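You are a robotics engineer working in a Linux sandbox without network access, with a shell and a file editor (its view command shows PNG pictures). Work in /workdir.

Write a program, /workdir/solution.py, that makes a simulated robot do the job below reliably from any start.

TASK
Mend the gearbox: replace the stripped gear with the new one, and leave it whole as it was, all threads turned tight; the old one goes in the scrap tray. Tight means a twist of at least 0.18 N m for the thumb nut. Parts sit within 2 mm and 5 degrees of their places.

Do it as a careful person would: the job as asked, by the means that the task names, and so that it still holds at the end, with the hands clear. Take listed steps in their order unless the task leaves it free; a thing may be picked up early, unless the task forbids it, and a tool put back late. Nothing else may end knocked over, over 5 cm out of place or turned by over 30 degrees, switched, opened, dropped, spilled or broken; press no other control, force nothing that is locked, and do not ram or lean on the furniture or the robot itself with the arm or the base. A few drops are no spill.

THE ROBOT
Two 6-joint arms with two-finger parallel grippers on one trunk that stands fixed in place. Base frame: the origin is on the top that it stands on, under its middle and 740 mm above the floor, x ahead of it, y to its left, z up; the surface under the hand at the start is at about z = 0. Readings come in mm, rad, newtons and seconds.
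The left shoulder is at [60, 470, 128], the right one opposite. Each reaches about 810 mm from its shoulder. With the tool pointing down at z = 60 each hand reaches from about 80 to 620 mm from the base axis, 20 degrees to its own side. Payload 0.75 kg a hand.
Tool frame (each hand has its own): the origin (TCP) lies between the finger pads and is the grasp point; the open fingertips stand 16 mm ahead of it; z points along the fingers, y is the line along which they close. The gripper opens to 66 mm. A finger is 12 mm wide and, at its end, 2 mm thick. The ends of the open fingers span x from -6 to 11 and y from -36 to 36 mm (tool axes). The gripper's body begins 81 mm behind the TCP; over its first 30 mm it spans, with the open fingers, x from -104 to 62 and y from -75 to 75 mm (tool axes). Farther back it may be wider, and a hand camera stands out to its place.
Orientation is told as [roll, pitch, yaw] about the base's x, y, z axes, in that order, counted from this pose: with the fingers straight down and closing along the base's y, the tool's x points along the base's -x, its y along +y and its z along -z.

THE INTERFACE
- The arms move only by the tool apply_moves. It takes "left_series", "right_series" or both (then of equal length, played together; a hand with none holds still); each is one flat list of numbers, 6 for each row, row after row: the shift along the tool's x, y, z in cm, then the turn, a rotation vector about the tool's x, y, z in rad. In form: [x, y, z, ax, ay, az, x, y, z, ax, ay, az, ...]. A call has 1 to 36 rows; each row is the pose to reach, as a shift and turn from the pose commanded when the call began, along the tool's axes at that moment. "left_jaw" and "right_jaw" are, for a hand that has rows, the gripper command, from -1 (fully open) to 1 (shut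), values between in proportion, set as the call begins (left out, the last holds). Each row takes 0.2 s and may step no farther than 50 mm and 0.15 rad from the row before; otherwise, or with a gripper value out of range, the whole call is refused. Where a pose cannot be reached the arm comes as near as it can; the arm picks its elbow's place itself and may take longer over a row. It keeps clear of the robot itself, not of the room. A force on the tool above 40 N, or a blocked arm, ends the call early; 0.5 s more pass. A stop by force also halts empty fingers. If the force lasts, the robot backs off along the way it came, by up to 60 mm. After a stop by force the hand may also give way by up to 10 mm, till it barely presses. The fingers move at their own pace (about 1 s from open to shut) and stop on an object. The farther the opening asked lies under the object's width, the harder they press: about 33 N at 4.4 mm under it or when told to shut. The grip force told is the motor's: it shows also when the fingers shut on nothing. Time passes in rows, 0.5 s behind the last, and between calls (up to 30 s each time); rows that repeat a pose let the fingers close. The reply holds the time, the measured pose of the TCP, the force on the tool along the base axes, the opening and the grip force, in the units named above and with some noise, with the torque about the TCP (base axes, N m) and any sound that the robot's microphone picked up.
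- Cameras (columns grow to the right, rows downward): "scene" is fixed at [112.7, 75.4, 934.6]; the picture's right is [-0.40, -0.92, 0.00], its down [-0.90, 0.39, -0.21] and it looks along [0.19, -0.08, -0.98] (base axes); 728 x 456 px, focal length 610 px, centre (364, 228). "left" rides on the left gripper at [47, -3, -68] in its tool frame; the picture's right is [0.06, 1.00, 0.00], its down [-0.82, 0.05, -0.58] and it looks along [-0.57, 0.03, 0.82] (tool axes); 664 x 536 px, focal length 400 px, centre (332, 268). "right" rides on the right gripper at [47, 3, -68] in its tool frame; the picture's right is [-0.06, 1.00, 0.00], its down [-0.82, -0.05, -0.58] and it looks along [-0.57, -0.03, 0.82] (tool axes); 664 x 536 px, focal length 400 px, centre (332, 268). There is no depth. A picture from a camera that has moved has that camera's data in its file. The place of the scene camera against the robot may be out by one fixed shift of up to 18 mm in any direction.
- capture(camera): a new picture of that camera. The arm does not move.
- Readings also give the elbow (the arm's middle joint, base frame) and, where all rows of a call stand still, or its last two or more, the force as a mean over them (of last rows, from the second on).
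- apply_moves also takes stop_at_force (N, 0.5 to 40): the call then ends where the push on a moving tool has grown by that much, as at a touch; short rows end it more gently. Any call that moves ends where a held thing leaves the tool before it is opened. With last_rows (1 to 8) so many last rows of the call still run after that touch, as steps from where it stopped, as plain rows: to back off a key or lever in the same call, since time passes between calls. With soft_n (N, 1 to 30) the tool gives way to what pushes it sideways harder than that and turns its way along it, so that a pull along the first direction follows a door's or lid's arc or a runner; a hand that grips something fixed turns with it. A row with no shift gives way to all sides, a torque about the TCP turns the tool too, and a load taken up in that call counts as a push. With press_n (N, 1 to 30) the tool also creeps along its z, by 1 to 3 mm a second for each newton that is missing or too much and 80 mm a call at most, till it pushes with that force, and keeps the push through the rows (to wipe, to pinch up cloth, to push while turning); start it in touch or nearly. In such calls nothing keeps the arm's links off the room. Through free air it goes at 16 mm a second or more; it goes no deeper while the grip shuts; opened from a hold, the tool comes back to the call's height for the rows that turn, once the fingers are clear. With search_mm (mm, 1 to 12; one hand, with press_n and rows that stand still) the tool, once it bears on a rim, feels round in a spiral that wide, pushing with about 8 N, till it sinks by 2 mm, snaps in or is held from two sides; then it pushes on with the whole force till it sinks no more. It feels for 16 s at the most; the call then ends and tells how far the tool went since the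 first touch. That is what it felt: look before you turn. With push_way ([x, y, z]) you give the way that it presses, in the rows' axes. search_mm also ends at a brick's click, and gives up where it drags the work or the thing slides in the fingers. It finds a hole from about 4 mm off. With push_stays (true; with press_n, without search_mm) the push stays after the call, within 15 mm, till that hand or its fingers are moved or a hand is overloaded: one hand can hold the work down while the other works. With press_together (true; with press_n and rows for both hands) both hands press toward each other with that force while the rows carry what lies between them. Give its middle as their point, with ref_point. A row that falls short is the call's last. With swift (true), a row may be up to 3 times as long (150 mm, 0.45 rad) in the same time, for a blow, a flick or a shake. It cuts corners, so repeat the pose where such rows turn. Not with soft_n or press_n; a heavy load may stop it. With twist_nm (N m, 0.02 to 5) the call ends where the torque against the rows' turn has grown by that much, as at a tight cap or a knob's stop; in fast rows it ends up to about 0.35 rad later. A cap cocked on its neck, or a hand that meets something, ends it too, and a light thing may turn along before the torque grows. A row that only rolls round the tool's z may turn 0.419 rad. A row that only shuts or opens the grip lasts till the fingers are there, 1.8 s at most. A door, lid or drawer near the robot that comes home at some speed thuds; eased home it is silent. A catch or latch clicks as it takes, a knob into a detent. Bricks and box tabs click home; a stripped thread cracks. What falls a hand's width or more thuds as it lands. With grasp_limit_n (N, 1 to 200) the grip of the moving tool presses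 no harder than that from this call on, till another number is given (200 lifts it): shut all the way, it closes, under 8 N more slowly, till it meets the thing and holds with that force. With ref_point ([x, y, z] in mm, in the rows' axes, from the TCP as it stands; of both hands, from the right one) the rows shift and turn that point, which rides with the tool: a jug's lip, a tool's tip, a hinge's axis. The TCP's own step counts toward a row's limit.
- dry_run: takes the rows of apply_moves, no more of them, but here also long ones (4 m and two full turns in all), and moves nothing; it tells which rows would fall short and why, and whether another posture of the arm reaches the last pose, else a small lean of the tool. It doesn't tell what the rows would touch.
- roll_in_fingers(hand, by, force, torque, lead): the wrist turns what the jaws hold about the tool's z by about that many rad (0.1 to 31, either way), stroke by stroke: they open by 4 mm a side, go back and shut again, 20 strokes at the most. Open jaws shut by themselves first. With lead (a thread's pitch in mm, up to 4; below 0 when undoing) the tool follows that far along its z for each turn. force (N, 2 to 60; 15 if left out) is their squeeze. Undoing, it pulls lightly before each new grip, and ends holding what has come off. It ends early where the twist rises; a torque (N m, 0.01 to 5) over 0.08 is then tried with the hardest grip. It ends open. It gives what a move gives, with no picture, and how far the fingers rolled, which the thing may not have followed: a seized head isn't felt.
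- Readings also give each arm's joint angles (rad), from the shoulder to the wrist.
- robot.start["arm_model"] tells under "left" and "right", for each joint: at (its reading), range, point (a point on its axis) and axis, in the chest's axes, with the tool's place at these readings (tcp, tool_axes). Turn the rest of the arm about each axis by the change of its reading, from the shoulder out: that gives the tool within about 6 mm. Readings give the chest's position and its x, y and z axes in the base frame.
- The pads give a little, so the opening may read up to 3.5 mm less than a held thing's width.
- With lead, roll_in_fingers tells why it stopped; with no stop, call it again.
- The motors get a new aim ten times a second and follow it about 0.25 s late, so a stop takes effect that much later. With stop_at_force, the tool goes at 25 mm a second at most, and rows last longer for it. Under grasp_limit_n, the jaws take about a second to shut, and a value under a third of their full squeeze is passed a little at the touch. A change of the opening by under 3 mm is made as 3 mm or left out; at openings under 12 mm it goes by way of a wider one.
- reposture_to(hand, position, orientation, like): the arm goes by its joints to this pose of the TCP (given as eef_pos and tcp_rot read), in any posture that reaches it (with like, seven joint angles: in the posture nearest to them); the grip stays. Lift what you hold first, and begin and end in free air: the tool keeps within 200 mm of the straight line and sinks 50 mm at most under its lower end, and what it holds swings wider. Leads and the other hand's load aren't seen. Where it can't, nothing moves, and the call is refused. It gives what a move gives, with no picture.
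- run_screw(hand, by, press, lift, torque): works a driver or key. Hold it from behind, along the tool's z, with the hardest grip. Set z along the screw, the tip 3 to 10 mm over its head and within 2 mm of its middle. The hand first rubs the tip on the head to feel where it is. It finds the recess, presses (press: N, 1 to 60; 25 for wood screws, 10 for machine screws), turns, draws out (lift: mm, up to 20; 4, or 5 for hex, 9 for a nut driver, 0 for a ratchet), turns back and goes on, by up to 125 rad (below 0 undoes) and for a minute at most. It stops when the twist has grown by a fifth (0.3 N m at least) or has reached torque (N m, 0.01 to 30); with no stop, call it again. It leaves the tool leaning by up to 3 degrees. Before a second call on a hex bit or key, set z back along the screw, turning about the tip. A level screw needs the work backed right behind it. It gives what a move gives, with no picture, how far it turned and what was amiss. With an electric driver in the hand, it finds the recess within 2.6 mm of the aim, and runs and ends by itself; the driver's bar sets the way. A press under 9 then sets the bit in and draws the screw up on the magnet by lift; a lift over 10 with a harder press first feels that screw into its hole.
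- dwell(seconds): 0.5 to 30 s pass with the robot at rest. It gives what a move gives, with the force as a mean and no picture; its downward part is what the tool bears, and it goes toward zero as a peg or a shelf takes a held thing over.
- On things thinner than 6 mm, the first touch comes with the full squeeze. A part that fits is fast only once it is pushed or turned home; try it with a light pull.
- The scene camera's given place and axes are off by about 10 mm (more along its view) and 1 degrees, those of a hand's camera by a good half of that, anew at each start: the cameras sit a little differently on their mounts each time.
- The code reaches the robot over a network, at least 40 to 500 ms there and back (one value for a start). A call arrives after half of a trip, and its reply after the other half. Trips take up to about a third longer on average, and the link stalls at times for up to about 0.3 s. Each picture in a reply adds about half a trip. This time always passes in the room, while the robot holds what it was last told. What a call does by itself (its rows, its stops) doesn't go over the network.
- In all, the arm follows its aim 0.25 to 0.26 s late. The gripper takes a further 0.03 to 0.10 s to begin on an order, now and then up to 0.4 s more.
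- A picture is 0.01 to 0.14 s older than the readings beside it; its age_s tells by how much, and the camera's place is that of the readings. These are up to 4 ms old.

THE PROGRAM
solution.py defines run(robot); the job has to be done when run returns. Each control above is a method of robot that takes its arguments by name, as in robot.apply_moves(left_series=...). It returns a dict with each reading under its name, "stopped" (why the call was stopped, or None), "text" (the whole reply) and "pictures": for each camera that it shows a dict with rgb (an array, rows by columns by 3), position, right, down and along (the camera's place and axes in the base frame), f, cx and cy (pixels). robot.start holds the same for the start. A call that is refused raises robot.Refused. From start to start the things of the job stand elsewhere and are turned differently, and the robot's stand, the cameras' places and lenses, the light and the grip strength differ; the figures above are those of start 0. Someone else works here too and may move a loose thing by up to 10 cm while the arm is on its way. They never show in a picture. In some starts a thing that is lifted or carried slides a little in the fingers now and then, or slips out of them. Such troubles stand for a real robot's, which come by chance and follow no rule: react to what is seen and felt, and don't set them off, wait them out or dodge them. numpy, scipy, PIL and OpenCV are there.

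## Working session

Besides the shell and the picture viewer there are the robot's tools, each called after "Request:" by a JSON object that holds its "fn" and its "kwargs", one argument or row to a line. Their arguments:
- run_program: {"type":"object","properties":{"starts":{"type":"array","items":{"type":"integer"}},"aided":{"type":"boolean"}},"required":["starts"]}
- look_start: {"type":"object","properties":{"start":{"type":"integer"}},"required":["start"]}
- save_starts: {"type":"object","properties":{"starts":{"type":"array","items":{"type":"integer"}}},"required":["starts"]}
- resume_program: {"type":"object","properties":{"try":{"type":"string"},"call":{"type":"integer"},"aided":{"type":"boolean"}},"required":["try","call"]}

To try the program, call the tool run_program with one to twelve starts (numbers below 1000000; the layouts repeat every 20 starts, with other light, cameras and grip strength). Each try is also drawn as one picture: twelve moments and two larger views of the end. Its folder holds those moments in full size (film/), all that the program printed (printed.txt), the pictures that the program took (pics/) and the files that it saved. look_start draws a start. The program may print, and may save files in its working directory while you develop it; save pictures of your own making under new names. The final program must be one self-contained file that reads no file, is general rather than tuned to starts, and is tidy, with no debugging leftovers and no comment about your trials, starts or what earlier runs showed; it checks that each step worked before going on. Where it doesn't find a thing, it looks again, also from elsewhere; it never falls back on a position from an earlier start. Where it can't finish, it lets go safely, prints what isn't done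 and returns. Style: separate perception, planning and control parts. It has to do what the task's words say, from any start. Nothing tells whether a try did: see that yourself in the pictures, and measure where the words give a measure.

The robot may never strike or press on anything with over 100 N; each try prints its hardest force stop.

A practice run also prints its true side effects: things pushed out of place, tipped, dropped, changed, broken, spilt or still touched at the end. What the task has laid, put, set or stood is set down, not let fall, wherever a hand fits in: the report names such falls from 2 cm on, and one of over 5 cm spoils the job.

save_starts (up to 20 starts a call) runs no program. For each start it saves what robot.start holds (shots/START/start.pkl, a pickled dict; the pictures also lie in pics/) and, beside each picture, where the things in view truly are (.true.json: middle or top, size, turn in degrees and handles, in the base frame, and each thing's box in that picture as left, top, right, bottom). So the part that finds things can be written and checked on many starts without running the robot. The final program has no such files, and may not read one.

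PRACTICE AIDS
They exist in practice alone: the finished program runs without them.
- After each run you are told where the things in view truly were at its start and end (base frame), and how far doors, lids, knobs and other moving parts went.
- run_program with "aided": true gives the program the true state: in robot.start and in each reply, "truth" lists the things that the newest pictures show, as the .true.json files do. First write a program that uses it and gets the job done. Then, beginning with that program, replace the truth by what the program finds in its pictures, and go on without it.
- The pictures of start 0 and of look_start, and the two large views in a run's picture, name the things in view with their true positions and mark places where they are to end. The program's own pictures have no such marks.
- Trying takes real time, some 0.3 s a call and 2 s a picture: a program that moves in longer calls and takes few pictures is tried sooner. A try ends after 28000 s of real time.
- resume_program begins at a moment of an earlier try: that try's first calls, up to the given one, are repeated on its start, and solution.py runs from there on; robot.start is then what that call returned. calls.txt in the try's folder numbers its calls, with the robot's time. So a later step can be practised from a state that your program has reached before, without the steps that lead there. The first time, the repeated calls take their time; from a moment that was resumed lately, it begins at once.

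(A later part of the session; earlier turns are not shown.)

```bash
cd /workdir; cat src/30_fit.py src/40_bench.py
```

```text
# =====================================================================
# Perception: pictures, search by colour, fitting shapes to edges
# =====================================================================

# Ranges of log(red / green), log(blue / green) and log(brightness), taken against the board.
COLOURS = {
    "green": ((-0.11, 0.09), (-0.09, 0.09), (-1.0, 0.6)),
    "grey": ((0.11, 0.33), (-0.04, 0.24), (-0.5, 9)),
    "white": ((0.11, 0.33), (-0.04, 0.24), (0.25, 9)),
    "wood": ((0.27, 0.52), (-0.33, -0.07), (0.0, 9)),
    "red": ((0.55, 9), (-0.25, 0.3), (-9, 9)),
    "blue": ((-9, 0.15), (0.28, 9), (-9, 9)),
    "brass": ((0.15, 0.7), (-9, -0.34), (-9, 9)),
}


class Picture:
    def __init__(self, data, side=None, joints=None):
        self.side, self.joints = side, joints
        self.rgb = np.asarray(data["rgb"], np.uint8)
        self.focal, self.middle = data["f"], np.array([data["cx"], data["cy"]]) - 0.5
        axes = np.array([data["right"], data["down"], data["along"]], float).T
        self.camera = pose(data["position"], Rotation.from_matrix(axes).as_matrix())
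        self.tones = cv2.GaussianBlur(np.sqrt(self.rgb.astype(np.float32) / 255), (0, 0), 0.7)
        self.open = np.ones(self.rgb.shape[:2], np.uint8)

    def pixels(self, points):
        """Pixels of points in the camera's frame."""
        return points[..., :2] / np.maximum(points[..., 2:], 1.0) * self.focal + self.middle

    def cover_fingers(self, mount, opening):
        for outline in on_both_fingers(FINGER_COVER, opening):
            corners = self.pixels(carry(inverse(mount), outline))
            cv2.fillPoly(self.open, [corners.round().astype(np.int32)], 0)
        self.open = cv2.erode(self.open, np.ones((7, 7), np.uint8))

    def uncovered(self):
        whole = copy(self)
        whole.open = np.ones_like(self.open)
        return whole

    def shows(self, points):
        """Which points, in the camera's frame, fall on an uncovered part of the picture."""
        spots = self.pixels(points).round().astype(int)
        inside = (points[:, 2] > 20) & np.all((spots > 3) & (spots < np.array(self.open.shape[::-1]) - 4), axis=1)
        inside[inside] = self.open[spots[inside, 1], spots[inside, 0]] > 0
        return inside

    @cached_property
    def tints(self):
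        """Each pixel's colour against that of the green board, which takes out light and colour cast."""
        red, green, blue = np.log(cv2.GaussianBlur(self.rgb, (0, 0), 1.0).astype(np.float32) + 4).transpose(2, 0, 1)
        tints = np.dstack([red - green, blue - green, np.maximum(np.maximum(red, green), blue)])
        board = (red < green - 0.04) & (blue < green + 0.05) & (red + blue < 2 * green - 0.14) & (green > 3.5)
        board &= self.open > 0
        usual = (-0.19, -0.1, np.median(tints[..., 2][self.open > 0]) - 0.3)
        return tints - np.float32(np.median(tints[board], axis=0) if board.sum() > 3000 else usual)

    def colour_at(self, name, points, unseen):
        """How well points in the base frame match a colour ("red", "not red", "red or blue"), from 0 to 1."""
        ahead = carry(inverse(self.camera), points.reshape(-1, 3))
        shown = self.shows(ahead)
        columns, rows = self.pixels(ahead[shown]).round().astype(int).T
        tints, match = self.tints[rows, columns], 0
        for low, high in (np.transpose(COLOURS[word]) for word in name.split() if word in COLOURS):
            inside = np.minimum(tints - low, high - tints) / (0.05, 0.05, 0.25) + 0.5
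            match = np.maximum(match, np.clip(inside, 0, 1).prod(1))
        values = np.full(len(ahead), unseen, np.float32)
        values[shown] = 1 - match if name.startswith("not") else match
        return values.reshape(points.shape[:-1])

    def edges_across(self, spots, ways, reach):
        """Offsets and strengths of the edges met when going across each spot's way."""
        normals = ways[:, ::-1] * (1, -1)
        offsets = np.arange(-reach - 1, reach + 1.1, 0.5)
        profile = 0
        for along in (-1.2, 0, 1.2):
            track = ((spots + along * ways)[:, None] + offsets[:, None] * normals[:, None]).astype(np.float32)
            profile = profile + cv2.remap(self.tones, track[..., 0], track[..., 1], cv2.INTER_CUBIC,
                                          borderMode=cv2.BORDER_REPLICATE) / 3
        slope = profile[:, 2:] - profile[:, :-2]
        grey = slope.mean(2, keepdims=True)
        slope = np.sqrt(grey[..., 0] ** 2 + 4 * ((slope - grey) ** 2).sum(2))
        before, here, after = slope[:, :-2], slope[:, 1:-1], slope[:, 2:]
        peak = (here > before) & (here >= after)
        exact = offsets[2:-2] + 0.25 * (before - after) / np.minimum(before - 2 * here + after, -1e-9)
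        return normals, np.where(peak, exact, 0), peak * (here ** 2 / (here ** 2 + 0.02 ** 2)) ** 2


def level_grid(xs, ys, z):
    return np.stack(np.broadcast_arrays(xs[:, None], ys[None, :], z), axis=-1).astype(float)


def search_colours(picture, colours, near, reach, turns=(0.0,), cell=3.0, count=3):
    """The level poses, within reach of near, at which a pattern of colours matches best; with their scores."""
    margin = int(max(np.linalg.norm(points, axis=1).max() for _, _, points in colours) / cell) + 1
    half = int(reach / cell)
    steps, size = cell * np.arange(-half - margin, half + margin + 1), 2 * half + 1
    layers = [picture.colour_at(name, level_grid(near[0, 3] + steps, near[1, 3] + steps, near[2, 3] + z), 0.25)
              for name, z, _ in colours]
    yaws = yaw_of(near) + np.asarray(turns)
    scores = np.ones((len(yaws), size, size), np.float32)
    for score, yaw in zip(scores, yaws):
        for layer, (_, _, points) in zip(layers, colours):
            corners = (points @ turn(yaw * Z)[:2, :2].T / cell).round().astype(int) + margin
            score *= sum(layer[i:i + size, j:j + size] for i, j in corners) / len(corners)
    best = cv2.GaussianBlur(scores.max(0), (0, 0), 0.8) ** (1 / len(colours))
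    found, apart = [], int(20 / cell)
    for _ in range(count):
        i, j = np.unravel_index(best.argmax(), best.shape)
        place = near[:3, 3] + cell * np.array([i - half, j - half, 0])
        found.append((flat_pose(*place, yaws[scores[:, i, j].argmax()]), best[i, j]))
        best[max(i - apart, 0):i + apart, max(j - apart, 0):j + apart] = 0
    return found


@dataclass
class Fit:
    seen: np.ndarray     # the thing's pose in the camera's frame
    doubt: np.ndarray    # its covariance, along the thing's own axes
    share: float         # the share of its visible outline that lies on edges
    count: int           # how many points of the outline are visible
    cost: float          # how far it lies from what was expected (squared, in sigmas)

    @property
    def merit(self):
        return self.share - 0.002 * self.cost


def visible_edges(picture, shapes, seen):
    eye = inverse(seen)[:3, 3]
    points, ways = joined(shape.edges(eye) for shape in shapes)
    keep = picture.shows(carry(seen, points))
    points, ways = points[keep], ways[keep]
    keep = ~np.any([shape.hides(eye, points) for shape in shapes], axis=0)
    return points[keep], ways[keep]


def pixel_rates(picture, seen, points, normals):
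    """How fast each point moves along its normal in the picture as the pose changes."""
    ahead = carry(seen, points)
    pull = np.c_[normals, -(normals * ahead[:, :2]).sum(1) / ahead[:, 2]] * picture.focal / ahead[:, 2:]
    pull = pull @ seen[:3, :3]
    return np.c_[pull, np.cross(points, pull)]


def refine(picture, shapes, expected, doubt, start, widths):
    """Draw the outline onto nearby edges, looking less far in each round."""
    seen, belief, clutter = start, np.linalg.inv(doubt), 0.15
    for width in widths:
        points, ways = visible_edges(picture, shapes, seen)
        if len(points) < 12:
            return Fit(expected, doubt, 0.0, 0, 0.0)
        spots = picture.pixels(carry(seen, points))
        ways = unit(picture.pixels(carry(seen, points + 0.01 * ways)) - spots + 1e-9)
        normals, offsets, strengths = picture.edges_across(spots, ways, int(2.5 * width + 2))
        rates = pixel_rates(picture, seen, points, normals)
        gone, step = change_between(expected, seen), np.zeros(6)
        for _ in range(4):
            misses = offsets - (rates @ step)[:, None]
            votes = strengths * np.exp(-0.5 * (misses / width) ** 2)
            total = votes.sum(1) + clutter
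            weights, pulls = votes.sum(1) / total, (votes * misses).sum(1) / total
            noise = 4 * width ** 2
            information = (rates.T * weights) @ rates / noise + belief
            step += np.linalg.solve(information, rates.T @ pulls / noise - belief @ (gone + step))
        seen = seen @ change(step)
    gone = change_between(expected, seen)
    return Fit(seen, np.linalg.inv(information), weights.mean() * (1 + clutter), len(points), gone @ belief @ gone)


def fit_shapes(picture, shapes, expected, doubt):
    """Best fit of the shapes near an expected pose; where that is vague, from several beginnings."""
    points, _ = visible_edges(picture, shapes, expected)
    if len(points) < 12:
        return Fit(expected, doubt, 0.0, 0, 0.0)
    root = np.linalg.cholesky(doubt)
    rates = np.vstack([pixel_rates(picture, expected, points, np.tile(way, (len(points), 1))) for way in np.eye(2)])
    _, sizes, modes = np.linalg.svd(rates @ root / np.sqrt(len(points)), full_matrices=False)
    steps = [np.zeros(6)]
    for size, mode in zip(sizes[:3], modes[:3]):
        if size > 5:
            steps = [step + root @ mode * far for step in steps for far in (0, -1.5, 1.5)]
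    widest = np.clip(0.8 * np.linalg.norm(sizes), 3, 12)
    widths = [w for w in (12, 8, 5.5, 4, 2.5, 1.5) if w <= widest + 1]
    fits = [refine(picture, shapes, expected, doubt, expected @ change(step), widths) for step in steps]
    best = max(fits, key=lambda fit: fit.merit)
    return refine(picture, shapes, expected, doubt, best.seen, (1.5, 1, 1))


def fit_thing(picture, kind, expected, doubt, others=()):
    """Fit a thing by its plain outline and then, if it is close enough, by its teeth."""
    fit = fit_shapes(picture, kind.shapes + list(others), expected, doubt)
    if not kind.teeth or not fit.count or np.linalg.norm(fit.seen[:3, 3]) > 6 * kind.size[0] + 70:
        return fit
    doubt = doubt + spread(0, 0, 0, 0, 0, 1)
    starts = [fit.seen @ flat_pose(0, 0, 0, phase * 2 * np.pi / kind.teeth) for phase in (-0.25, 0, 0.25, 0.5)]
    fits = [refine(picture, kind.detail + list(others), expected, doubt, start, (3, 2, 1.5, 1, 1)) for start in starts]
    return max(fits, key=lambda fit: fit.merit)


# =====================================================================
# Perception: self-calibration
# =====================================================================

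class Calibration:
    """Kalman filter over what the readings get wrong, and over the gearbox's place.

    For each arm it holds the joints' offsets, a shift of its foot, the camera's seat
    on the hand, and a small wobble of the hand that fades as the arm moves on.
    """
    OFFSETS, FOOT, SEAT, WOBBLE = slice(0, 6), slice(6, 9), slice(9, 15), slice(15, 21)
    WOBBLE_SIGMAS = [0.3] * 3 + [0.002] * 3
    ARM_SIGMAS = ([0.015, 0.015, 0.015, 0.035, 0.035, 0.05] + [3.0] * 3
                  + [4.0, 4.0, 6.5] + [0.007] * 3 + WOBBLE_SIGMAS)
    GEARBOX = slice(42, 45)

    def __init__(self, chains, mounts):
        self.chains, self.mounts = chains, mounts
        self.slots = {side: slice(21 * k, 21 * k + 21) for k, side in enumerate(chains)}
        self.state = np.zeros(45)
        self.doubt = spread(*self.ARM_SIGMAS, *self.ARM_SIGMAS, 100, 100, 1)

    def tool(self, side, joints, state=None):
        """Where the tool truly is at these readings."""
        own = (self.state if state is None else state)[self.slots[side]]
        tool, _ = self.chains[side].forward(joints + own[self.OFFSETS])
        return shifted(tool, own[self.FOOT]) @ change(own[self.WOBBLE])

    def joints(self, side, tool, seed=None):
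        """The readings at which the tool truly has this pose."""
        own, chain = self.state[self.slots[side]], self.chains[side]
        target = shifted(tool @ inverse(change(own[self.WOBBLE])), -own[self.FOOT])
        true = chain.posture(target) if seed is None else chain.solve(target, seed + own[self.OFFSETS])
        return true - own[self.OFFSETS]

    def mount(self, side, state=None):
        """The camera's pose in the tool frame."""
        own = (self.state if state is None else state)[self.slots[side]]
        return self.mounts[side] @ change(own[self.SEAT])

    def camera(self, side, joints, state=None):
        return self.tool(side, joints, state) @ self.mount(side, state)

    def gearbox(self, state=None):
        x, y, yaw = (self.state if state is None else state)[self.GEARBOX]
        return flat_pose(x, y, 0, yaw)

    def put_gearbox(self, where):
        self.state[self.GEARBOX] = where[0, 3], where[1, 3], yaw_of(where)

    def gearbox_moved(self, sigma):
        self.doubt[self.GEARBOX, self.GEARBOX] += spread(sigma, sigma, sigma / 100)

    def arm_moved(self, side, distance):
        index = np.arange(45)[self.slots[side]][self.WOBBLE]
        kept = np.exp(-distance / 150)
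        self.state[index] *= kept
        self.doubt[index] *= kept
        self.doubt[:, index] *= kept
        self.doubt[index, index] += (1 - kept ** 2) * np.square(self.WOBBLE_SIGMAS)

    def _rates(self, predict, state):
        here = predict(state)
        return np.array([change_between(here, predict(state + step)) / 1e-4 for step in 1e-4 * np.eye(45)]).T

    def expect(self, predict):
        """The pose that predict(state) gives, and its covariance."""
        rates = self._rates(predict, self.state)
        return predict(self.state), rates @ self.doubt @ rates.T + spread(*[0.03] * 3, *[2e-4] * 3)

    def learn(self, predict, expected_doubt, fit):
        """Take in a fit that was made with expect(predict) as its prior."""
        state = self.state
        for _ in range(3):
            rates = self._rates(predict, state)
            doubt = rates @ self.doubt @ rates.T + spread(*[0.03] * 3, *[2e-4] * 3)
            gain = self.doubt @ rates.T @ np.linalg.inv(doubt)
            state = self.state + gain @ (change_between(predict(state), fit.seen) + rates @ (state - self.state))
        news = np.linalg.inv(fit.doubt) - np.linalg.inv(expected_doubt)
        self.state = state
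        self.doubt = self.doubt - gain @ (doubt - np.linalg.inv(np.linalg.inv(doubt) + news)) @ gain.T
        self.doubt = (self.doubt + self.doubt.T) / 2



# =====================================================================
# Perception: what is known of the bench
# =====================================================================

class Bench:
    """Where the gearbox and the parts are, kept up to date from the hand cameras' pictures."""
    MIDDLE = flat_pose(320, 0, 0, -np.pi / 2)
    XS, YS = np.arange(70, 560, 3.0), np.arange(-480, 480, 3.0)

    def __init__(self, start):
        chains = {side: Chain(start["arm_model"][side], np.array(start["chest position"])) for side in SIDES}
        mounts = {side: inverse(read_pose(start, side)) @ Picture(start["pictures"][side]).camera for side in SIDES}
        self.calibration = Calibration(chains, mounts)
        self.calibration.put_gearbox(self.MIDDLE)
        self.nuts = [Part(side + " nut", NUT, "brass", flat_pose(x, 0, 93), True) for side, x in zip(SIDES, STUDS)]
        self.bar = Part("bar", BAR, "grey", flat_pose(0, 0, POST_TOP), True)
        self.red = Part("red gear", HUB_GEAR, "red", flat_pose(PINS[2], 0, 63), True)
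        self.blue = Part("blue gear", PINION_GEAR, "blue", flat_pose(PINS[1], 0, 55), True)
        self.old = Part("stripped gear", WORN_GEAR, "brass", flat_pose(PINS[0], 0, 47), True)
        self.new = Part("new gear", PINION_GEAR, "white", self.old.seat, place=self.MIDDLE, lost=True)
        self.tray = Part("scrap tray", TRAY, "red", place=self.MIDDLE, lost=True)
        self.parts = [*self.nuts, self.bar, self.red, self.blue, self.old, self.new, self.tray]
        self.levels = np.full((len(self.XS), len(self.YS)), np.nan)

    @property
    def gearbox(self):
        return self.calibration.gearbox()

    def pose_of(self, part):
        return self.gearbox @ part.seat if part.seated else part.place

    def aim_picture(self, picture):
        """Give a picture the camera's pose as it is now believed to be."""
        picture.camera = self.calibration.camera(picture.side, picture.joints)
        return picture

    def tool_in(self, picture):
        return self.calibration.tool(picture.side, picture.joints)

    def see_fingers(self, picture, opening):
        """Learn how the camera sits on the hand from the fingers' outline."""
        def predict(state):
            return inverse(self.calibration.mount(picture.side, state))
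        expected, doubt = self.calibration.expect(predict)
        fit = fit_shapes(picture, finger_shapes(opening), expected, doubt)
        if fit.share > 0.8:
            self.calibration.learn(predict, doubt, fit)
        return fit.share > 0.8

    def gearbox_shapes(self, picture, without=None):
        shapes = list(HOUSING)
        for part in self.parts:
            if part.seated and part is not without:
                shapes.append(Placed(part.kind.shapes, part.seat, shown=part.kind is BAR))
                if part.kind is NUT:
                    shapes.append(Rod(part.seat[0, 3], 0, 13.5, part.seat[2, 3], part.seat[2, 3] + 21, shown=()))
            elif part.grip is not None and part is not without:
                shapes.append(Placed(part.kind.shapes, inverse(self.gearbox) @ self.tool_in(picture) @ part.grip, False))
        return shapes

    def gearbox_colours(self):
        colours = list(HOUSING_COLOURS)
        for part in self.parts:
            if part.seated:
                name, height, points = part.face
                colours.append((name, height + part.seat[2, 3], points + part.seat[:2, 3]))
        return colours

    def see_gearbox(self, picture, reach=130, swing=0.8):
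        """Fit the gearbox where it is expected, else search for it; learn from the fit."""
        calibration, shapes = self.calibration, self.gearbox_shapes(picture)

        def predict(state):
            return inverse(calibration.camera(picture.side, picture.joints, state)) @ calibration.gearbox(state)

        def sound(fit):
            return fit.share > 0.7 and fit.count > 40 and fit.cost < 30

        expected, belief = calibration.expect(predict)
        doubt, fit = belief, None
        if belief[0, 0] + belief[1, 1] < 9 ** 2:
            fit = fit_shapes(picture, shapes, expected, doubt)
        if fit is None or not sound(fit):
            doubt = spread(5, 5, *np.minimum(np.sqrt(np.diag(belief)[2:5]), (8, 0.04, 0.04)), 0.05)
            guesses = search_colours(picture, self.gearbox_colours(), self.gearbox, reach,
                                     np.arange(-swing, swing, 0.07), cell=4.0, count=2)
            starts = [inverse(picture.camera) @ guess for guess, score in guesses if score > 0.3]
            fit = max((fit_shapes(picture, shapes, start, doubt) for start in starts + [expected]),
                      key=lambda fit: sound(fit) * fit.merit * min(fit.count, 150))
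            if not sound(fit):
                return False
            gone = change_between(expected, fit.seen)
            if gone @ np.linalg.solve(belief + fit.doubt, gone) > 25:
                calibration.gearbox_moved(3 + np.linalg.norm(gone[:2]) + 100 * abs(gone[5]))
        calibration.learn(predict, doubt, fit)
        self.aim_picture(picture)
        return True

    def fit_part(self, picture, part, expected, sigmas):
        """The part's pose in the base frame, if the picture shows it near the expected one."""
        others = [Placed(self.gearbox_shapes(picture, part), inverse(expected) @ self.gearbox, shown=False)]
        fit = fit_thing(picture, part.kind, inverse(picture.camera) @ expected, spread(*sigmas), others)
        where = picture.camera @ fit.seen
        name, height, points = part.face
        points = lifted(points, height + 0.5)
        points = points[~others[0].hides(carry(inverse(expected), picture.camera[:3, 3]), points)]
        match = picture.colour_at(name, carry(where, points), np.nan)
        coloured = np.isfinite(match).sum() > 2 and np.nanmean(match) > 0.35
        return where if coloured and fit.share > part.kind.share and fit.count > 25 and fit.cost < 30 else None

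    def see_lying(self, picture, part, sigma):
        """Measure a loose part anew, about sigma from where it was last seen."""
        lean = min(0.01 + sigma / 100, part.kind.lean) + 0.3 * tilt_of(part.place)
        where = self.fit_part(picture, part, part.place, (sigma, sigma, sigma, lean, lean, sigma / 100))
        if where is not None:
            part.place = where
        return where is not None

    def see_held(self, picture, part):
        """Measure how a part sits in the fingers; it may have slid or swung between them."""
        tool = self.tool_in(picture)
        for wide in (1, 4):
            sigmas = wide * np.array([1.2, 1.2, 1.0, 0.015, 0.025, 0.015])
            where = self.fit_part(picture, part, tool @ part.grip, sigmas)
            if where is not None:
                part.grip = inverse(tool) @ where
                return True
        return False

    def find_lying(self, pictures, part, reach):
        """Search pictures for a part that lies on the board or the table, within reach of its last place."""
        turns = (0.0,) if part.kind.teeth else np.arange(-np.pi / 2, np.pi / 2, 0.06)
        near = flat_pose(*part.place[:2, 3], BOARD_TOP, yaw_of(part.place))
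        cell, lean = min(3.0, part.kind.size[1] / 6), part.kind.lean
        twins = [other.place[:2, 3] for other in self.parts if other is not part and other.colour == part.colour
                 and other.place is not None and not other.lost]
        found = [(score - np.linalg.norm(guess[:3, 3] - picture.camera[:3, 3]) / 2000, guess, picture)
                 for picture in map(self.aim_picture, pictures)
                 for guess, score in search_colours(picture, part.colours("green or wood"), near, reach, turns, cell)
                 if score > 0.55 and guess[0, 3] < self.XS[-1] and not self.over_gearbox(guess)
                 and all(np.linalg.norm(twin - guess[:2, 3]) > 25 for twin in twins)]
        for _, guess, picture in sorted(found, key=lambda entry: -entry[0]):
            where = self.fit_part(picture, part, guess, (4, 4, 5, lean, lean, 0.05))
            if where is not None:
                part.place, part.lost = where, False
                return True
        return False

    def see_seated(self, picture, part):
        """Whether the part is in its place in the gearbox; a nut may stand anywhere along its thread."""
        seat, play = self.gearbox @ part.seat, THREAD_LENGTH / 2 * (part.kind is NUT)
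        where = self.fit_part(picture, part, shifted(seat, play * Z), (1, 1, 3, 0.02, 0.02, 0.01))
        return where is not None and self.off_seat(part, shifted(where, -play * Z)) < 2.5 + play

    def over_gearbox(self, where, margin=0.0):
        return bool(np.all(np.abs(carry(inverse(self.gearbox), where[:3, 3])[:2]) < np.array([113, 52]) + margin))

    def off_seat(self, part, where):
        """How far the farthest point of a part's underside is from where it belongs."""
        seat = self.gearbox @ part.seat
        rim = lifted(square(1, 1) * part.kind.size[:2], 0)
        if part.kind.teeth:
            where, rim = turned_like(where, seat), rim / np.sqrt(2)
        return np.linalg.norm(carry(where, rim) - carry(seat, rim), axis=1).max()

    def block(self, spot):
        """Note that the ground about a spot is not bare after all."""
        self.levels[np.linalg.norm(level_grid(self.XS, self.YS, spot[2, 3]) - spot[:3, 3], axis=-1) < 30] = np.nan

    def map_ground(self, pictures):
        """Find where the board, or the table beside it, is bare."""
        def seen_as(name, z):
            grid = level_grid(self.XS, self.YS, z)
            views = [picture.colour_at(name, grid, 0) * (np.linalg.norm(grid - picture.camera[:3, 3], axis=-1) < 600)
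                     for picture in map(self.aim_picture, pictures)]
            return cv2.morphologyEx((np.max(views, axis=0) > 0.6).astype(np.uint8), cv2.MORPH_CLOSE, np.ones((2, 2)))
        green, wood = seen_as("green", BOARD_TOP), seen_as("wood", 0.0)
        solid = cv2.findNonZero(cv2.morphologyEx(green, cv2.MORPH_OPEN, np.ones((7, 7))))
        if solid is not None:
            board = cv2.fillConvexPoly(np.zeros_like(green), cv2.boxPoints(cv2.minAreaRect(solid)).astype(np.int32), 1)
            self.levels[(wood > 0) & (cv2.dilate(board, np.ones((5, 5))) == 0)] = 0.0
            self.levels[(green > 0) & (board > 0)] = BOARD_TOP
```

```bash
cd /workdir; cat src/50_control.py src/60_plan.py
```

```text
# =====================================================================
# Control
# =====================================================================

class Setback(Exception):
    """A step did not work."""


def numbers(values):
    return [round(float(v), 5) for v in np.ravel(values)]


class Slack:
    """Where soft joints come to rest: off their command by sag, and short of it by friction.

    What the sag model leaves over, and the friction, are learnt from each free move.
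    """
    SAG = np.array([0, 42, 32, 35, 0, 0]) * 1e-6        # rad for each mm of lever
    FRICTION = np.array([5, 13, 8, 2, 3, 7]) * 1e-3

    def __init__(self):
        self.offset, self.friction = np.zeros(6), self.FRICTION.copy()
        self.doubt = np.array([spread(0.4 * f, 0.3 * f) for f in self.FRICTION])

    def middle(self, rates):
        return self.offset - self.SAG * rates[2]

    def learn(self, lag, way, travel):
        """Take in each joint's lag behind its middle after it was driven this way (0: not driven)."""
        for j, friction in enumerate(self.FRICTION):
            self.doubt[j] += spread(0.2 * friction, 0.12 * friction) * min(0.02 + travel / 150, 1.0)
            sense = np.array([1.0, -way[j]])
            surprise = lag[j] + way[j] * self.friction[j]
            if way[j] and abs(surprise) < friction + 0.006:
                gain = self.doubt[j] @ sense / (sense @ self.doubt[j] @ sense + 0.001 ** 2)
                self.offset[j] += gain[0] * surprise
                self.friction[j] = np.clip(self.friction[j] + gain[1] * surprise, 0.3 * friction, 2.5 * friction)
                self.doubt[j] -= np.outer(gain, sense @ self.doubt[j])


class Arm:
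    """One arm, steered by where its tool truly is, with commands that allow for the joints' slack."""
    WEIGHTS = np.array([1, 1, 0.6, 45, 45, 60])         # what a miss in each direction counts, in mm
    LEVERS = np.array([420, 420, 380, 200, 200, 60])    # how far each joint moves the tool, roughly
    FULL_OPENING = 66.0

    def __init__(self, robot, side, calibration):
        self.robot, self.side, self.calibration = robot, side, calibration
        self.chain, self.slack = calibration.chains[side], Slack()
        self.joints = self.chain.at.copy()
        self.load = None        # the opening to be read while something is held
        self._read(robot.start)
        self._lose_step()

    @property
    def tool(self):
        return self.calibration.tool(self.side, self.joints)

    @property
    def opening(self):
        return self.reply[self.side + "_gripper_width"]

    @property
    def twist(self):
        """The torque that resists a forward roll of the tool."""
        return -float(self.tool[:3, 2] @ self.reply[self.side + "_ft_torque"])

    @property
    def roll_angle(self):
        return self.joints[5] * self.chain.roll_way

    def holds(self, width):
        return abs(self.opening - width) < 4

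    def _read(self, reply):
        before, self.reply = self.joints, reply
        seed = np.array(reply[self.side + "_joint angles"])[self.chain.used]
        self.joints = self.chain.solve(read_pose(reply, self.side), seed)
        self.calibration.arm_moved(self.side, np.abs(self.joints - before) @ self.LEVERS)

    def _command_for(self, goal, way):
        return goal + way * self.slack.friction - self.slack.middle(self.chain.forward(goal)[1])

    def _aim_for(self, goal, way=0):
        return self.chain.forward(self._command_for(goal, way))[0]

    def _lose_step(self):
        """The aim is no longer known exactly; go on from a guess."""
        self.aim, self.in_step = self.chain.forward(self.joints)[0], False

    def regain_step(self):
        """In free air, give the aim anew in absolute terms."""
        aim, like = self._aim_for(self.joints), np.zeros(7)
        like[self.chain.used] = self.joints
        values = numbers(pose_numbers(aim))
        self._read(self.robot.reposture_to(hand=self.side, position=values[:3], orientation=values[3:],
                                           like=numbers(like)))
        self.aim, self.in_step = aim, True

    def _send(self, rows, opening=None, **options):
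        """Play rows (mm and rad) from the present aim; tell whether they all ran."""
        order = {self.side + "_series": numbers(np.array(rows) / (10, 10, 10, 1, 1, 1)), **options}
        if opening is not None:
            order[self.side + "_jaw"] = float(np.clip(1 - 2 * opening / self.FULL_OPENING, -1, 1))
        self._read(self.robot.apply_moves(**order))
        self.aim = self.aim @ change(rows[-1])
        stopped = self.reply["stopped"]
        if stopped or "out of reach" in self.reply["text"]:
            self._lose_step()
        if self.load and not self.holds(self.load):
            raise Setback("the part slipped out of the fingers")
        if stopped and "twist_nm" not in options:
            raise Setback(f"the {self.side} arm was stopped: {stopped}")
        return not stopped

    def _play(self, aims, **options):
        path = []
        for before, aim in zip([self.aim] + aims, aims):
            step = change_between(before, aim)
            count = int(max(np.linalg.norm(step[:3]) / 48, np.linalg.norm(step[3:]) / 0.145)) + 1
            path += [before @ change(step * k / count) for k in range(1, count + 1)]
        return all(self._send([change_between(self.aim, aim) for aim in path[first:first + 36]], **options)
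                   for first in range(0, len(path), 36))

    def _line(self, goal, pace):
        """Readings along a straight line to the goal's readings, easing in and out."""
        start, end = self.chain.forward(self.joints)[0], self.chain.forward(goal)[0]
        length = np.linalg.norm(end[:3, 3] - start[:3, 3])
        swing = max(np.abs(goal - self.joints).max(), np.linalg.norm(change_between(start, end)[3:]))
        count = int(np.ceil(1.4 * max(length / pace, swing / 0.125) + 1e-6))
        path = []
        for time in np.arange(1, count + 1) / count:
            share = 0.2 * time + 0.8 * time * time * (3 - 2 * time)
            seed = self.joints + share * (goal - self.joints)
            place = start[:3, 3] + share * (end[:3, 3] - start[:3, 3])
            path.append(self.chain.solve(pose(place, self.chain.forward(seed)[0][:3, :3]), seed))
        return path

    def _follow(self, path, free=True, rest=1, **options):
        """Drive the joints along a path of readings. In free air, learn from where they end."""
        start, anchor, way, aims = self.joints, self.joints.copy(), np.zeros(6), []
        for joints in path:
            driven = np.abs(joints - anchor) * self.LEVERS > 0.25
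            way[driven], anchor[driven] = np.sign(joints - anchor)[driven], joints[driven]
            aims.append(self._aim_for(np.where(way, joints, anchor), way))
        if self._play(aims + aims[-1:] * rest, **options) and free and self.in_step:
            lag = self.joints - np.where(way, path[-1], anchor) - way * self.slack.friction
            pushed = np.where(way, way, -np.sign(lag) * (np.abs(lag) > self.slack.friction))
            self.slack.learn(lag, pushed, np.abs(self.joints - start) @ self.LEVERS)

    def move(self, target, pace=35.0, **options):
        """Take the tool along a straight line to a true pose, at most pace mm in a row."""
        self._follow(self._line(self.calibration.joints(self.side, target), pace), **options)

    def nudge(self, target, **options):
        """Make a small correction, with the wrist alone where that does about as well."""
        rates = self.chain.forward(self.joints)[1] * self.WEIGHTS[:, None]
        wanted = rates @ (self.calibration.joints(self.side, target, self.joints) - self.joints)
        choices = []
        for large in product((False, True), repeat=3):
            used, step = np.array([*large, True, True, True]), np.zeros(6)
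            step[used] = np.linalg.lstsq(rates[:, used], wanted, rcond=None)[0]
            choices.append((np.sum((rates @ step - wanted) ** 2) + 0.3 * sum(large), step))
        step = min(choices, key=lambda choice: choice[0])[1]
        self._follow([self.joints + step] * 2, **options)

    def miss(self, target):
        """By how much the tool is off a true pose, turns counted as mm."""
        step = adjoint(pose(axes=target[:3, :3])) @ change_between(target, self.tool)
        return np.linalg.norm(step * self.WEIGHTS)

    def settle(self, target, within=0.7, tries=6):
        """In free air, close in on a true pose."""
        for _ in range(tries):
            if self.miss(target) < within:
                break
            self.nudge(target)

    def relax(self, **options):
        """Stop pushing: aim for where the tool is."""
        self._play([self._aim_for(self.joints)], **options)

    def wait(self, rows=5, **options):
        self._send([np.zeros(6)] * rows, **options)

    def grasp(self, width):
        self.relax()
        self.wait(4, opening=0)
        if not self.holds(width):
            raise Setback(f"the fingers closed to {self.opening:.1f} mm, not to {width:.1f} mm")
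        self.load = width

    def release(self, opening):
        self.load = None
        if self.in_step:
            self.relax()
        self.wait(3, opening=opening)
        if not self.in_step:
            self.regain_step()

    def roll(self, angle, advance=0.0, pace=0.4, **options):
        """Turn the hand about its own axis and advance it along that axis; tell whether it turned all the way."""
        count = int(np.ceil(abs(angle) / pace))
        rows = [np.r_[0, 0, advance, 0, 0, angle] * k / count for k in range(1, count + 1)]
        return self._send([np.r_[row[:5], wrapped(row[5])] for row in rows], **options)

    def look(self):
        picture = Picture(self.robot.capture(camera=self.side)["pictures"][self.side], self.side, self.joints)
        picture.camera = self.calibration.camera(self.side, self.joints)
        picture.cover_fingers(self.calibration.mount(self.side), self.opening)
        return picture


# =====================================================================
# Planning
# =====================================================================

CLEAR_HEIGHT = 122.0            # whatever is above this passes over the gearbox
ANY_TURN = np.arange(16) * np.pi / 8


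def excess(amount, scale):
    """A cost that grows with the square of an amount, once that is above zero."""
    return (np.maximum(amount, 0) / scale) ** 2


def grip_for(kind, lean):
    """A part's pose in the tool frame when the hand leans this much about its closing line."""
    height = kind.tip_height + 7 * (np.cos(lean) + abs(np.sin(lean)))
    return inverse(pose(height * Z, turn(lean * Y) @ TOOL_DOWN) @ pose((7 - FINGERTIP) * Z))


def holding(part, where, grip, like):
    """The tool's pose that has a part at where. A round part leaves the tool facing as like does."""
    return (turned_like(where, like @ grip) if part.kind.teeth else where) @ inverse(grip)


def hang(tool, part=None, grip=None):
    """How far the fingertips, or the part held with this grip, reach below the TCP."""
    if grip is None:
        return FINGERTIP
    corners = lifted(square(1, 1) * part.kind.size[:2], 0)
    return max(FINGERTIP, tool[2, 3] - carry(tool @ grip, corners)[:, 2].min())


class Planner:
    """Chooses hands, grasps, viewpoints and spots, by a cost that grows near the limits of reach and room."""
    TOO_HARD = 100.0
    GEARBOX_POINTS = np.vstack([
        lifted(dots(range(-110, 111, 20), (-52, 52)), HOUSING_TOP),
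        lifted(dots((-113, 113), range(-40, 41, 20)), HOUSING_TOP),
        [(-39, 65, 50), (-39, 85, 50), (134, 0, 44)], [(x, 0, PIN_TOP) for x in PINS],
        [(x, 0, z) for x in STUDS for z in (65, POST_TOP, STUD_TOP + 2)]])

    def __init__(self, bench):
        self.bench, self.chains = bench, bench.calibration.chains
        self.relay, self.reserved = flat_pose(150, 0), {}

    def strain(self, side, tool):
        chain = self.chains[side]
        stretch = chain.stretch(tool)
        if stretch > 600:
            return np.inf
        joints = chain.posture(tool)
        if np.any(joints < chain.limits[:, 0] + 0.12) or np.any(joints > chain.limits[:, 1] - 0.12):
            return np.inf
        return excess(stretch - 555, 12) + excess(260 - stretch, 20) + 0.15 * joints[5] ** 2

    def crowding(self, tool, part):
        """How deep the gearbox and the tray come into the room that the hand needs."""
        points = carry(self.bench.gearbox, self.GEARBOX_POINTS)
        if not self.bench.tray.lost:
            points = np.vstack([points, carry(self.bench.tray.place, lifted(square(50, 8), TRAY_RIM))])
        points = carry(inverse(tool), points)
        points[:, 1] = np.abs(points[:, 1])
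        gap, wide = part.kind.width / 2 - 2, part.kind.width / 2 + 10
        boxes = [((-110, -99, -250), (68, 81, -73)), ((22, -99, -100), (76, 30, -47)),
                 ((-45, gap, -81), (28, wide + 36, -20)), ((-16, gap, -20), (16, wide + 15, 18))]
        return sum(max(np.minimum(points - low, high - points).min(1).max(), 0) for low, high in boxes)

    def best_tool(self, side, part, where, grip, turns):
        """Of the ways to have a part at where, turned about its own axis, the easiest: its cost and tool pose."""
        if part.kind.teeth:
            grip = turned_like(grip, pose(axes=TOOL_DOWN))
        options = []
        for angle in turns:
            tool = where @ flat_pose(0, 0, 0, angle) @ inverse(grip)
            above = at_height(tool, CLEAR_HEIGHT + hang(tool, part, grip))
            options.append((max(self.strain(side, tool), self.strain(side, above)) + self.crowding(tool, part), tool))
        return min(options, key=lambda option: option[0])

    def tool_at_spot(self, side, part, grip, spot):
        return self.best_tool(side, part, spot, grip, ANY_TURN if part.kind.teeth else (0,))

    def tool_at_seat(self, side, part, grip):
        return self.best_tool(side, part, self.bench.gearbox @ part.seat, grip, (0, np.pi) if part.kind.teeth else (0,))

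    def tool_at_tray(self, side, part, grip):
        return self.tool_at_spot(side, part, grip, flat_pose(*self.bench.tray.place[:2, 3], BOARD_TOP + TRAY_FLOOR))

    def tool_at_part(self, side, part, grip):
        return self.tool_at_seat(side, part, grip) if part.seated else self.tool_at_spot(side, part, grip, part.place)

    def grips(self, part, upright=False):
        """The grips that a part can be held with, each with a cost for its lean."""
        return [(grip_for(part.kind, lean) @ flat_pose(0, 0, 0, flip), (lean / 0.1) ** 2)
                for lean in ((0,) if upright else (0, -0.15, 0.15, -0.3, 0.3))
                for flip in ((0,) if part.kind.teeth else (0, np.pi))]

    def ease(self, side, part, spot):
        """The cost of the best grasp that this hand has on a part at a spot."""
        return min(cost + self.tool_at_spot(side, part, grip, spot)[0] for grip, cost in self.grips(part))

    def choose_grasp(self, part, tool_at_goal=None):
        """The hand and the grip to fetch a part with; and the hand to pass it on to, if that is needed."""
        def costs(tool_at, ways):
            return np.array([tool_at(side, part, grip)[0] for side, grip, _ in ways])

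        def tool_at_relay(side, part, grip):
            return self.tool_at_spot(side, part, grip, self.relay)

        ways = [(side, grip, cost) for side in SIDES for grip, cost in self.grips(part)]
        leaning = np.array([cost for _, _, cost in ways])
        awry = np.where((leaning > 0) & (part.kind is NUT), np.inf, 0)
        fetch = leaning + costs(self.tool_at_part, ways) + (awry if part.seated else 0)
        total, next_side = fetch, None
        if tool_at_goal:
            bring, relay = costs(tool_at_goal, ways) + awry, costs(tool_at_relay, ways)
            first, second = fetch + relay, leaning + relay + bring
            total = fetch + bring
            if first.min() + second.min() + 8 < total.min():
                total, next_side = first, ways[second.argmin()][0]
        if not total.min() < self.TOO_HARD:
            raise Setback(f"the {part.name} is out of reach")
        return *ways[total.argmin()][:2], next_side

    def spots(self, part, sides, near):
        """Bare, level spots for a part, as poses with costs; those first that suit these hands and lie near."""
        bench = self.bench
        grid = level_grid(bench.XS, bench.YS, 0.0)
        local = np.abs(carry(inverse(bench.gearbox), grid))
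        ahead = grid[..., 0] - bench.gearbox[0, 3]
        bare = ((local[..., 0] > 140) | (local[..., 1] > 60)) & ((bench.levels == BOARD_TOP) | (ahead < -60))
        taken = [(other.kind, other.place) for other in bench.parts
                 if other is not part and other.place is not None and not other.lost]
        if len(sides) == 1:
            taken += [(other.kind, spot) for other, spot in self.reserved.items() if other is not part]
        for kind, place in taken:
            offsets = np.abs(carry(inverse(place), grid + place[2, 3] * Z))
            bare &= np.any(offsets[..., :2] > np.maximum(np.add(kind.size[:2], 4), 24), axis=-1)
        cost = np.linalg.norm(grid[..., :2] - near[:2, 3], axis=-1) / 100 + 1.5 * (bench.levels == 0)
        cost += excess(110 - np.hypot(np.maximum(local[..., 0] - 94, 0), local[..., 1]), 15)
        cost += excess(ahead - 20, 35) + excess(170 - grid[..., 0], 25)
        for side in sides:
            away = np.linalg.norm((grid - self.chains[side].shoulder)[..., :2], axis=-1)
            cost += excess(away - 460, 40) + excess(280 - away, 30)
        around = level_grid(*[np.arange(-126, 127, 3.0)] * 2, 0.0)
        found = []
        for swing in (0.0,) if part.kind.teeth else np.arange(-8, 8) * np.pi / 16:
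            yaw = yaw_of(near) + swing
            room = (np.linalg.norm(around, axis=-1) < max(part.kind.size[0] + 8, 32) if part.kind.teeth
                    else np.all(np.abs(around @ turn(yaw * Z))[..., :2] < np.add(part.kind.size[:2], (8, 14)), axis=-1))
            fits = sum(cv2.erode(np.uint8(bare & (bench.levels == level)), np.uint8(room), borderValue=0)
                       for level in (0.0, BOARD_TOP))
            costs = np.where(fits, cost + 0.3 * abs(swing), np.inf)
            for _ in range(8):
                i, j = np.unravel_index(costs.argmin(), costs.shape)
                if np.isfinite(costs[i, j]):
                    found.append((costs[i, j], flat_pose(bench.XS[i], bench.YS[j], bench.levels[i, j], yaw)))
                costs[max(i - 7, 0):i + 7, max(j - 7, 0):j + 7] = np.inf
        return sorted(found, key=lambda entry: entry[0])[:16]

    def choose_spot(self, side, part, grip, near, next_side=None):
        """Where a hand lays a part down, maybe for the other to take it up: the spot and the tool's pose."""
        best = self.TOO_HARD, None, None
        for cost, spot in self.spots(part, {side, next_side or side}, near):
            if cost < best[0]:
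                effort, tool = self.tool_at_spot(side, part, grip, spot)
                cost += effort + (self.ease(next_side, part, spot) if next_side else 0)
                best = min(best, (cost, spot, tool), key=lambda option: option[0])
        if best[1] is None:
            self.reserved = {}
            raise Setback(f"there is no room to lay the {part.name} down")
        return best[1:]

    def reserve_room(self):
        """Set room aside for passing a gear from hand to hand, and for the bar, before small parts take it."""
        bench = self.bench
        options = [(cost + sum(self.ease(side, bench.old, spot) for side in SIDES), spot)
                   for cost, spot in self.spots(bench.old, SIDES, bench.gearbox)[:6]]
        self.relay = min(options, key=lambda option: option[0], default=(0, self.relay))[1]
        self.reserved = {bench.old: self.relay}
        side, grip, _ = self.choose_grasp(bench.bar)
        self.reserved[bench.bar] = self.choose_spot(side, bench.bar, grip, bench.pose_of(bench.bar))[0]

    def viewpoint(self, side, point, distance, twist=0.0, ray=(-0.34, 0, 0.94)):
        """A tool pose whose camera has the point at this distance along a ray (tool axes), leaning as reach demands."""
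        chain, camera = self.chains[side], self.bench.calibration.mount(side)[:3, 3]
        away = unit((point - chain.shoulder) * (1, 1, 0))
        upright = turn((np.arctan2(away[1], away[0]) + twist) * Z) @ TOOL_DOWN
        for lean in np.arange(0, 0.9, 0.05):
            axes = turn(lean * np.cross(away, Z)) @ upright
            tool = pose(point - axes @ (camera + distance * np.array(ray)), axes)
            tool = at_height(tool, max(tool[2, 3], CLEAR_HEIGHT + 35))
            if chain.stretch(tool) < 565:
                break
        return tool

    def nearest_side(self, point):
        return min(SIDES, key=lambda side: np.linalg.norm(point - self.chains[side].shoulder))

    def rest_pose(self, side):
        return pose(self.chains[side].shoulder * (1, 0.8, 1) + (200, 0, 150), TOOL_DOWN)
```

```bash
cd /workdir; cat dev/trace.py dev/harness.py dev/b.sh dev/tr.sh dev/lib.py dev/build.py dev/rp.py dev/pt.py
```

```text
# ---------------------------------------------------------------- dev tracing (writes trace.txt; stdout stays short)
import traceback
_T=open('trace.txt','w'); _R=[None]
def say(*a):
    _T.write('#%d t%.0f '%(_R[0].n,_R[0].last.get('t',0))+' '.join(str(x) for x in a)+'\n'); _T.flush()
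def _short(x):
    if isinstance(x,Part): return x.name
    if isinstance(x,np.ndarray) and x.shape==(4,4): return str(x[:3,3].round(1))
    if isinstance(x,(float,np.floating)): return '%.2f'%x
    if isinstance(x,(str,bool,int,np.bool_)) or x is None: return str(x)
    return ''
def _wrap(cls,name,before=False,after=True):
    f=getattr(cls,name)
    def g(s,*a,**k):
        if before: say('>',name,*map(_short,a))
        try: r=f(s,*a,**k)
        except Setback as e:
            if not getattr(e,'said',0): say('!!',name,e); e.said=1
            raise
        if after: say(' ',name,*map(_short,a),'=',*(map(_short,r) if isinstance(r,tuple) else [_short(r)]),*_LAST); _LAST.clear()
        return r
    setattr(cls,name,g)
_LAST=[]
def _fitwrap(name):
    f=globals()[name]
    def g(p,shapes,expected,doubt,*a):
        n=len(_LAST); fit=f(p,shapes,expected,doubt,*a); d=change_between(expected,fit.seen); del _LAST[n:]
        _LAST.append('[%.2f n%d c%.0f d(%.1f %.1f %.1f|%.1f %.1f)]'%(fit.share,fit.count,fit.cost,*d[:3],*np.degrees(d[3:5]))); return fit
    globals()[name]=g
_fitwrap('fit_shapes'); _fitwrap('fit_thing')
for _n in ('see_gearbox','fit_part','find_lying','see_fingers'): _wrap(Bench,_n)
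for _n in ('pick_up','lay_aside','lay_in_tray','fit_on','unscrew','screw_down','find','find_gearbox','recover','let_go'): _wrap(Job if _n=='recover' else Hands,_n,True,False)
for _n in ('regrip','tighten'): _wrap(Hands,_n)
for _n in ('choose_grasp','choose_spot'): _wrap(Planner,_n)
_roll=Arm.roll
def _roll2(a,angle,*r,**k):
    b=a.roll_angle; ok=_roll(a,angle,*r,**k)
    if abs(angle)<.1: _T.write(' %.2f/%.2f'%(a.roll_angle,a.twist))
    elif k: say('  roll %.2f -> %.2f'%(b,a.roll_angle),ok,'twist %.2f'%a.twist)
    return ok
Arm.roll=_roll2
_look=Arm.look
def _look2(a):
    p=_look(a); job=_JOB[0]; n=a.robot.n
    dump('p_%03d.pkl'%n,dict(middle=p.middle,f=p.focal,camera=p.camera,tool=a.tool,opening=a.opening,box=job.bench.gearbox,side=a.side,joints=a.joints,truth=a.robot.truth,png=_PN[0],cal=a.calibration,parts=[(q.name,q.seated,q.place,q.grip,q.lost) for q in job.bench.parts]))
    cv2.imwrite('i_%03d.jpg'%n,p.rgb[...,::-1],[cv2.IMWRITE_JPEG_QUALITY,97])
    return p
Arm.look=_look2; _PN=[0]; _JOB=[None]
_settle=Arm.settle
def _settle2(a,t,*r,**k):
    n=a.robot.n; _settle(a,t,*r,**k); say('  settle',a.robot.n-n,'%.2f'%a.miss(t),'stretch %.0f'%a.chain.stretch(t))
Arm.settle=_settle2
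_persist=Job.persist
def _persist2(job,step,*a,**k):
    job.at=[i for i,(n,s,g) in enumerate(job.steps()) if s==step and g==a][0]; job.arm.wait(1)
    dump('ck_%d.pkl'%_R[0].n,job); say('== STEP',job.at,step.__name__,*map(_short,a),'CK')
    return _persist(job,step,*a,**k)
Job.persist=_persist2
def _report(job):
    for side in SIDES:
        try: job.look_at(side,job.bench.gearbox[:3,3],330)
        except Exception as e: print('report',e)
    job.rest()
def run(robot):
    t0=time.time()
    if RESUME:
        robot=_R[0]=Spy(robot,RESUME[1]); job=_JOB[0]=undump('/workdir/runs/%s/ck_%d.pkl'%RESUME,robot); first=job.at
    else:
        robot=_R[0]=Spy(robot); job=_JOB[0]=Job(robot); first=0
    try:
        for name,step,a in list(job.steps())[first:LAST_STEP+1]:
            try: job.persist(step,*a)
            except Setback: print('Not done:',name); break
        else:
            if LAST_STEP<99: job.at=LAST_STEP+1; job.arm.wait(1); dump('ck_%d.pkl'%robot.n,job); say('== END CK')
        job.rest()
    except Exception: print(traceback.format_exc()[-700:])
    print('real %.0f s'%(time.time()-t0))

# ---------------------------------------------------------------- dev harness
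import pickle, sys, os, time
np.set_printoptions(precision=2, suppress=True, linewidth=170)
exec(open('/workdir/dev/overlay.py').read())
class Spy:
    """counts calls, logs replies"""
    def __init__(s, robot, n=0):
        s._r=robot; s.start=robot.start; s.Refused=robot.Refused; s.n=n; s.log=open('replies.txt','w'); s.truth=robot.start.get('truth'); s.last=robot.start
    def __getattr__(s, name):
        f=getattr(s._r,name)
        def call(**kw):
            s.n+=1
            short={k:(v if not k.endswith('series') else '%d rows last %s'%(len(v)//6,v[-6:])) for k,v in kw.items()}
            s.log.write('#%d %s %s\n'%(s.n,name,short))
            try: r=f(**kw)
            except Exception as e:
                s.log.write('REFUSED %s\n'%e); s.n-=REFUSED_UNCOUNTED; raise
            if name!='capture':
                s.last=r if 'left_eef_pos' in r else s.last
                side=kw.get('hand') or ('left' if 'left_series' in kw else 'right')
                other='right_' if side=='left' else 'left_'
                s.log.write('   '+' | '.join(l for l in r['text'].split('\n') if not l.startswith((other,'chest',side+'_elbow')) and 'joints allow' not in l).replace(side+'_','')+'\n')
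            s.log.flush()
            if r.get('truth'): s.truth=r['truth']
            return r
        return call
REFUSED_UNCOUNTED=0
def truth_of(robot,name): return [t for t in robot.truth if t['name']==name]
def extra(reply):
    return [l for l in reply['text'].split('\n') if not l.startswith(('left_','right_','chest','t:')) and 'joints allow' not in l]
class _P(pickle.Pickler):
    def persistent_id(s,o):
        if isinstance(o,Spy): return 'robot'
        if isinstance(o,Kind): return 'G'+[k for k in ('PINION_GEAR','HUB_GEAR','WORN_GEAR','NUT','BAR','TRAY') if globals()[k] is o][0]
        if isinstance(o,type) and globals().get(o.__name__) is o and o.__module__==Arm.__module__: return 'G'+o.__name__
        if callable(o) and getattr(o,'__module__',None)==Arm.__module__ and globals().get(getattr(o,'__name__',''),None) is o: return 'G'+o.__name__
def dump(path,obj):
    with open(path,'wb') as f: _P(f).dump(obj)
def undump(path,robot=None):
    class U(pickle.Unpickler):
        def persistent_load(s,k): return robot if k=='robot' else globals()[k[1:]]
    o=U(open(path,'rb')).load()
    if hasattr(o,'bench'):
        for q in o.bench.parts: q.kind=WORN_GEAR if 'strip' in q.name else min((PINION_GEAR,HUB_GEAR,NUT,BAR,TRAY),key=lambda k:abs(k.width-q.kind.width))
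    return o
def checkpoint(robot,obj,label=''):
    dump('ck_%d.pkl'%robot.n,obj); print('CK',robot.n,label)
#!/bin/sh
# dev/b.sh [folder call [last step]] : traced build
if [ -n "$1" ] && [ "$1" != - ]; then R="('$1',$2)"; else R=None; fi
echo "RESUME=$R; LAST_STEP=${3:-99}" > /tmp/opts.py
python3 /workdir/dev/build.py /tmp/opts.py /workdir/dev/trace.py
#!/bin/sh
# dev/tr.sh run from-pattern lines
sed -n "/$2/,\$p" /workdir/runs/$1/trace.txt | sed 's/  */ /g; s/see_gearbox = True/GB/; s/fit_part //; s/stretch/s/' | cut -c1-${4:-150} | head -${3:-30}
"""dev: load src/*.py into one namespace"""
import glob, sys
import numpy as np
np.set_printoptions(precision=2, suppress=True, linewidth=160)
for _f in sorted(glob.glob('/workdir/src/*.py')):
    exec(compile(open(_f).read(), _f, 'exec'))
exec(open('/workdir/dev/overlay.py').read())
exec(open('/workdir/dev/harness.py').read())
def load_pic(path):
    d=undump(path); p=Picture.__new__(Picture); p.rgb=d['rgb'] if 'rgb' in d else np.ascontiguousarray(cv2.imread(path.replace('/p_','/i_').replace('.pkl','.jpg'))[...,::-1]); p.side,p.joints=d.get('side'),d.get('joints'); p.focal=d['f']; p.middle=d['middle']; p.camera=d['camera']
    p.tones=cv2.GaussianBlur(np.sqrt(p.rgb.astype(np.float32)/255),(0,0),0.7); p.open=np.ones(p.rgb.shape[:2],np.uint8)
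    p.cover_fingers(inverse(d['tool'])@d['camera'],d['opening']); p.d=d; return p
import sys,glob
parts=sorted(glob.glob('/workdir/src/*.py'))
if len(sys.argv)>1: parts+=['/workdir/dev/harness.py']+sys.argv[1:]
open('/workdir/solution.py','w').write(''.join(open(p).read() for p in parts))
compile(open('/workdir/solution.py').read(),'solution.py','exec')
"""dev: rp.py run lo hi : compact replies"""
import sys,re
run,lo,hi=sys.argv[1],int(sys.argv[2]),int(sys.argv[3]); L=open('/workdir/runs/%s/replies.txt'%run).read().split('\n')
for i,l in enumerate(L):
    m=re.match(r'#(\d+) (\w+) (.*)',l)
    if m and lo<=int(m[1])<=hi:
        if m[2]=='capture': continue
        r=L[i+1]; g=lambda k:(re.search(k+r': (\[.*?\]|\S+)',r) or [0,''])[1].replace(' ','')
        c=re.search(r'(\d+) rows last \[(.*?)\]',m[3]); c='%sr %s'%(c[1],','.join('%.2g'%float(x) for x in c[2].split(','))) if c else m[2][:5]
        j=re.search(r"jaw': (\S{1,5})",m[3]); x=' '.join(s for s in r.split(' | ') if s.startswith(('stopped','heard')))
        print(m[1],c if len(sys.argv)>4 else c.split()[0],'j'+j[1] if j else '',g('eef_pos'),'F',g('wrist_force'),'T',g('ft_torque'),'w',g('gripper_width'),'q6',g('joint angles').split(',')[-1][:-1],x[:70])
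"""dev: pt.py run name n1 n2 ... : truth against belief, in the gearbox's frame"""
exec(open('/workdir/dev/lib.py').read())
run,name=sys.argv[1:3]; lo,hi=map(int,sys.argv[3:5])
for n in range(lo,hi+1):
    f='runs/%s/p_%03d.pkl'%(run,n)
    if not os.path.exists(f): continue
    p=undump(f); T=[t for t in p['truth'] if t['name']==name]; bar=[t for t in p['truth'] if t['name']=='gearbox housing']
    held=[q for q in p['parts'] if q[3] is not None]
    o=''
    if held: w=inverse(p['box'])@p['tool']@held[0][3]; o='belief %s tilt %s'%(w[:3,3],np.degrees(w[:2,2]).round(1))
    print(n,o,'tool',carry(inverse(p['box']),p['tool'][:3,3]).round(1),[(t['centre'],t.get('tilt')) for t in T])
```

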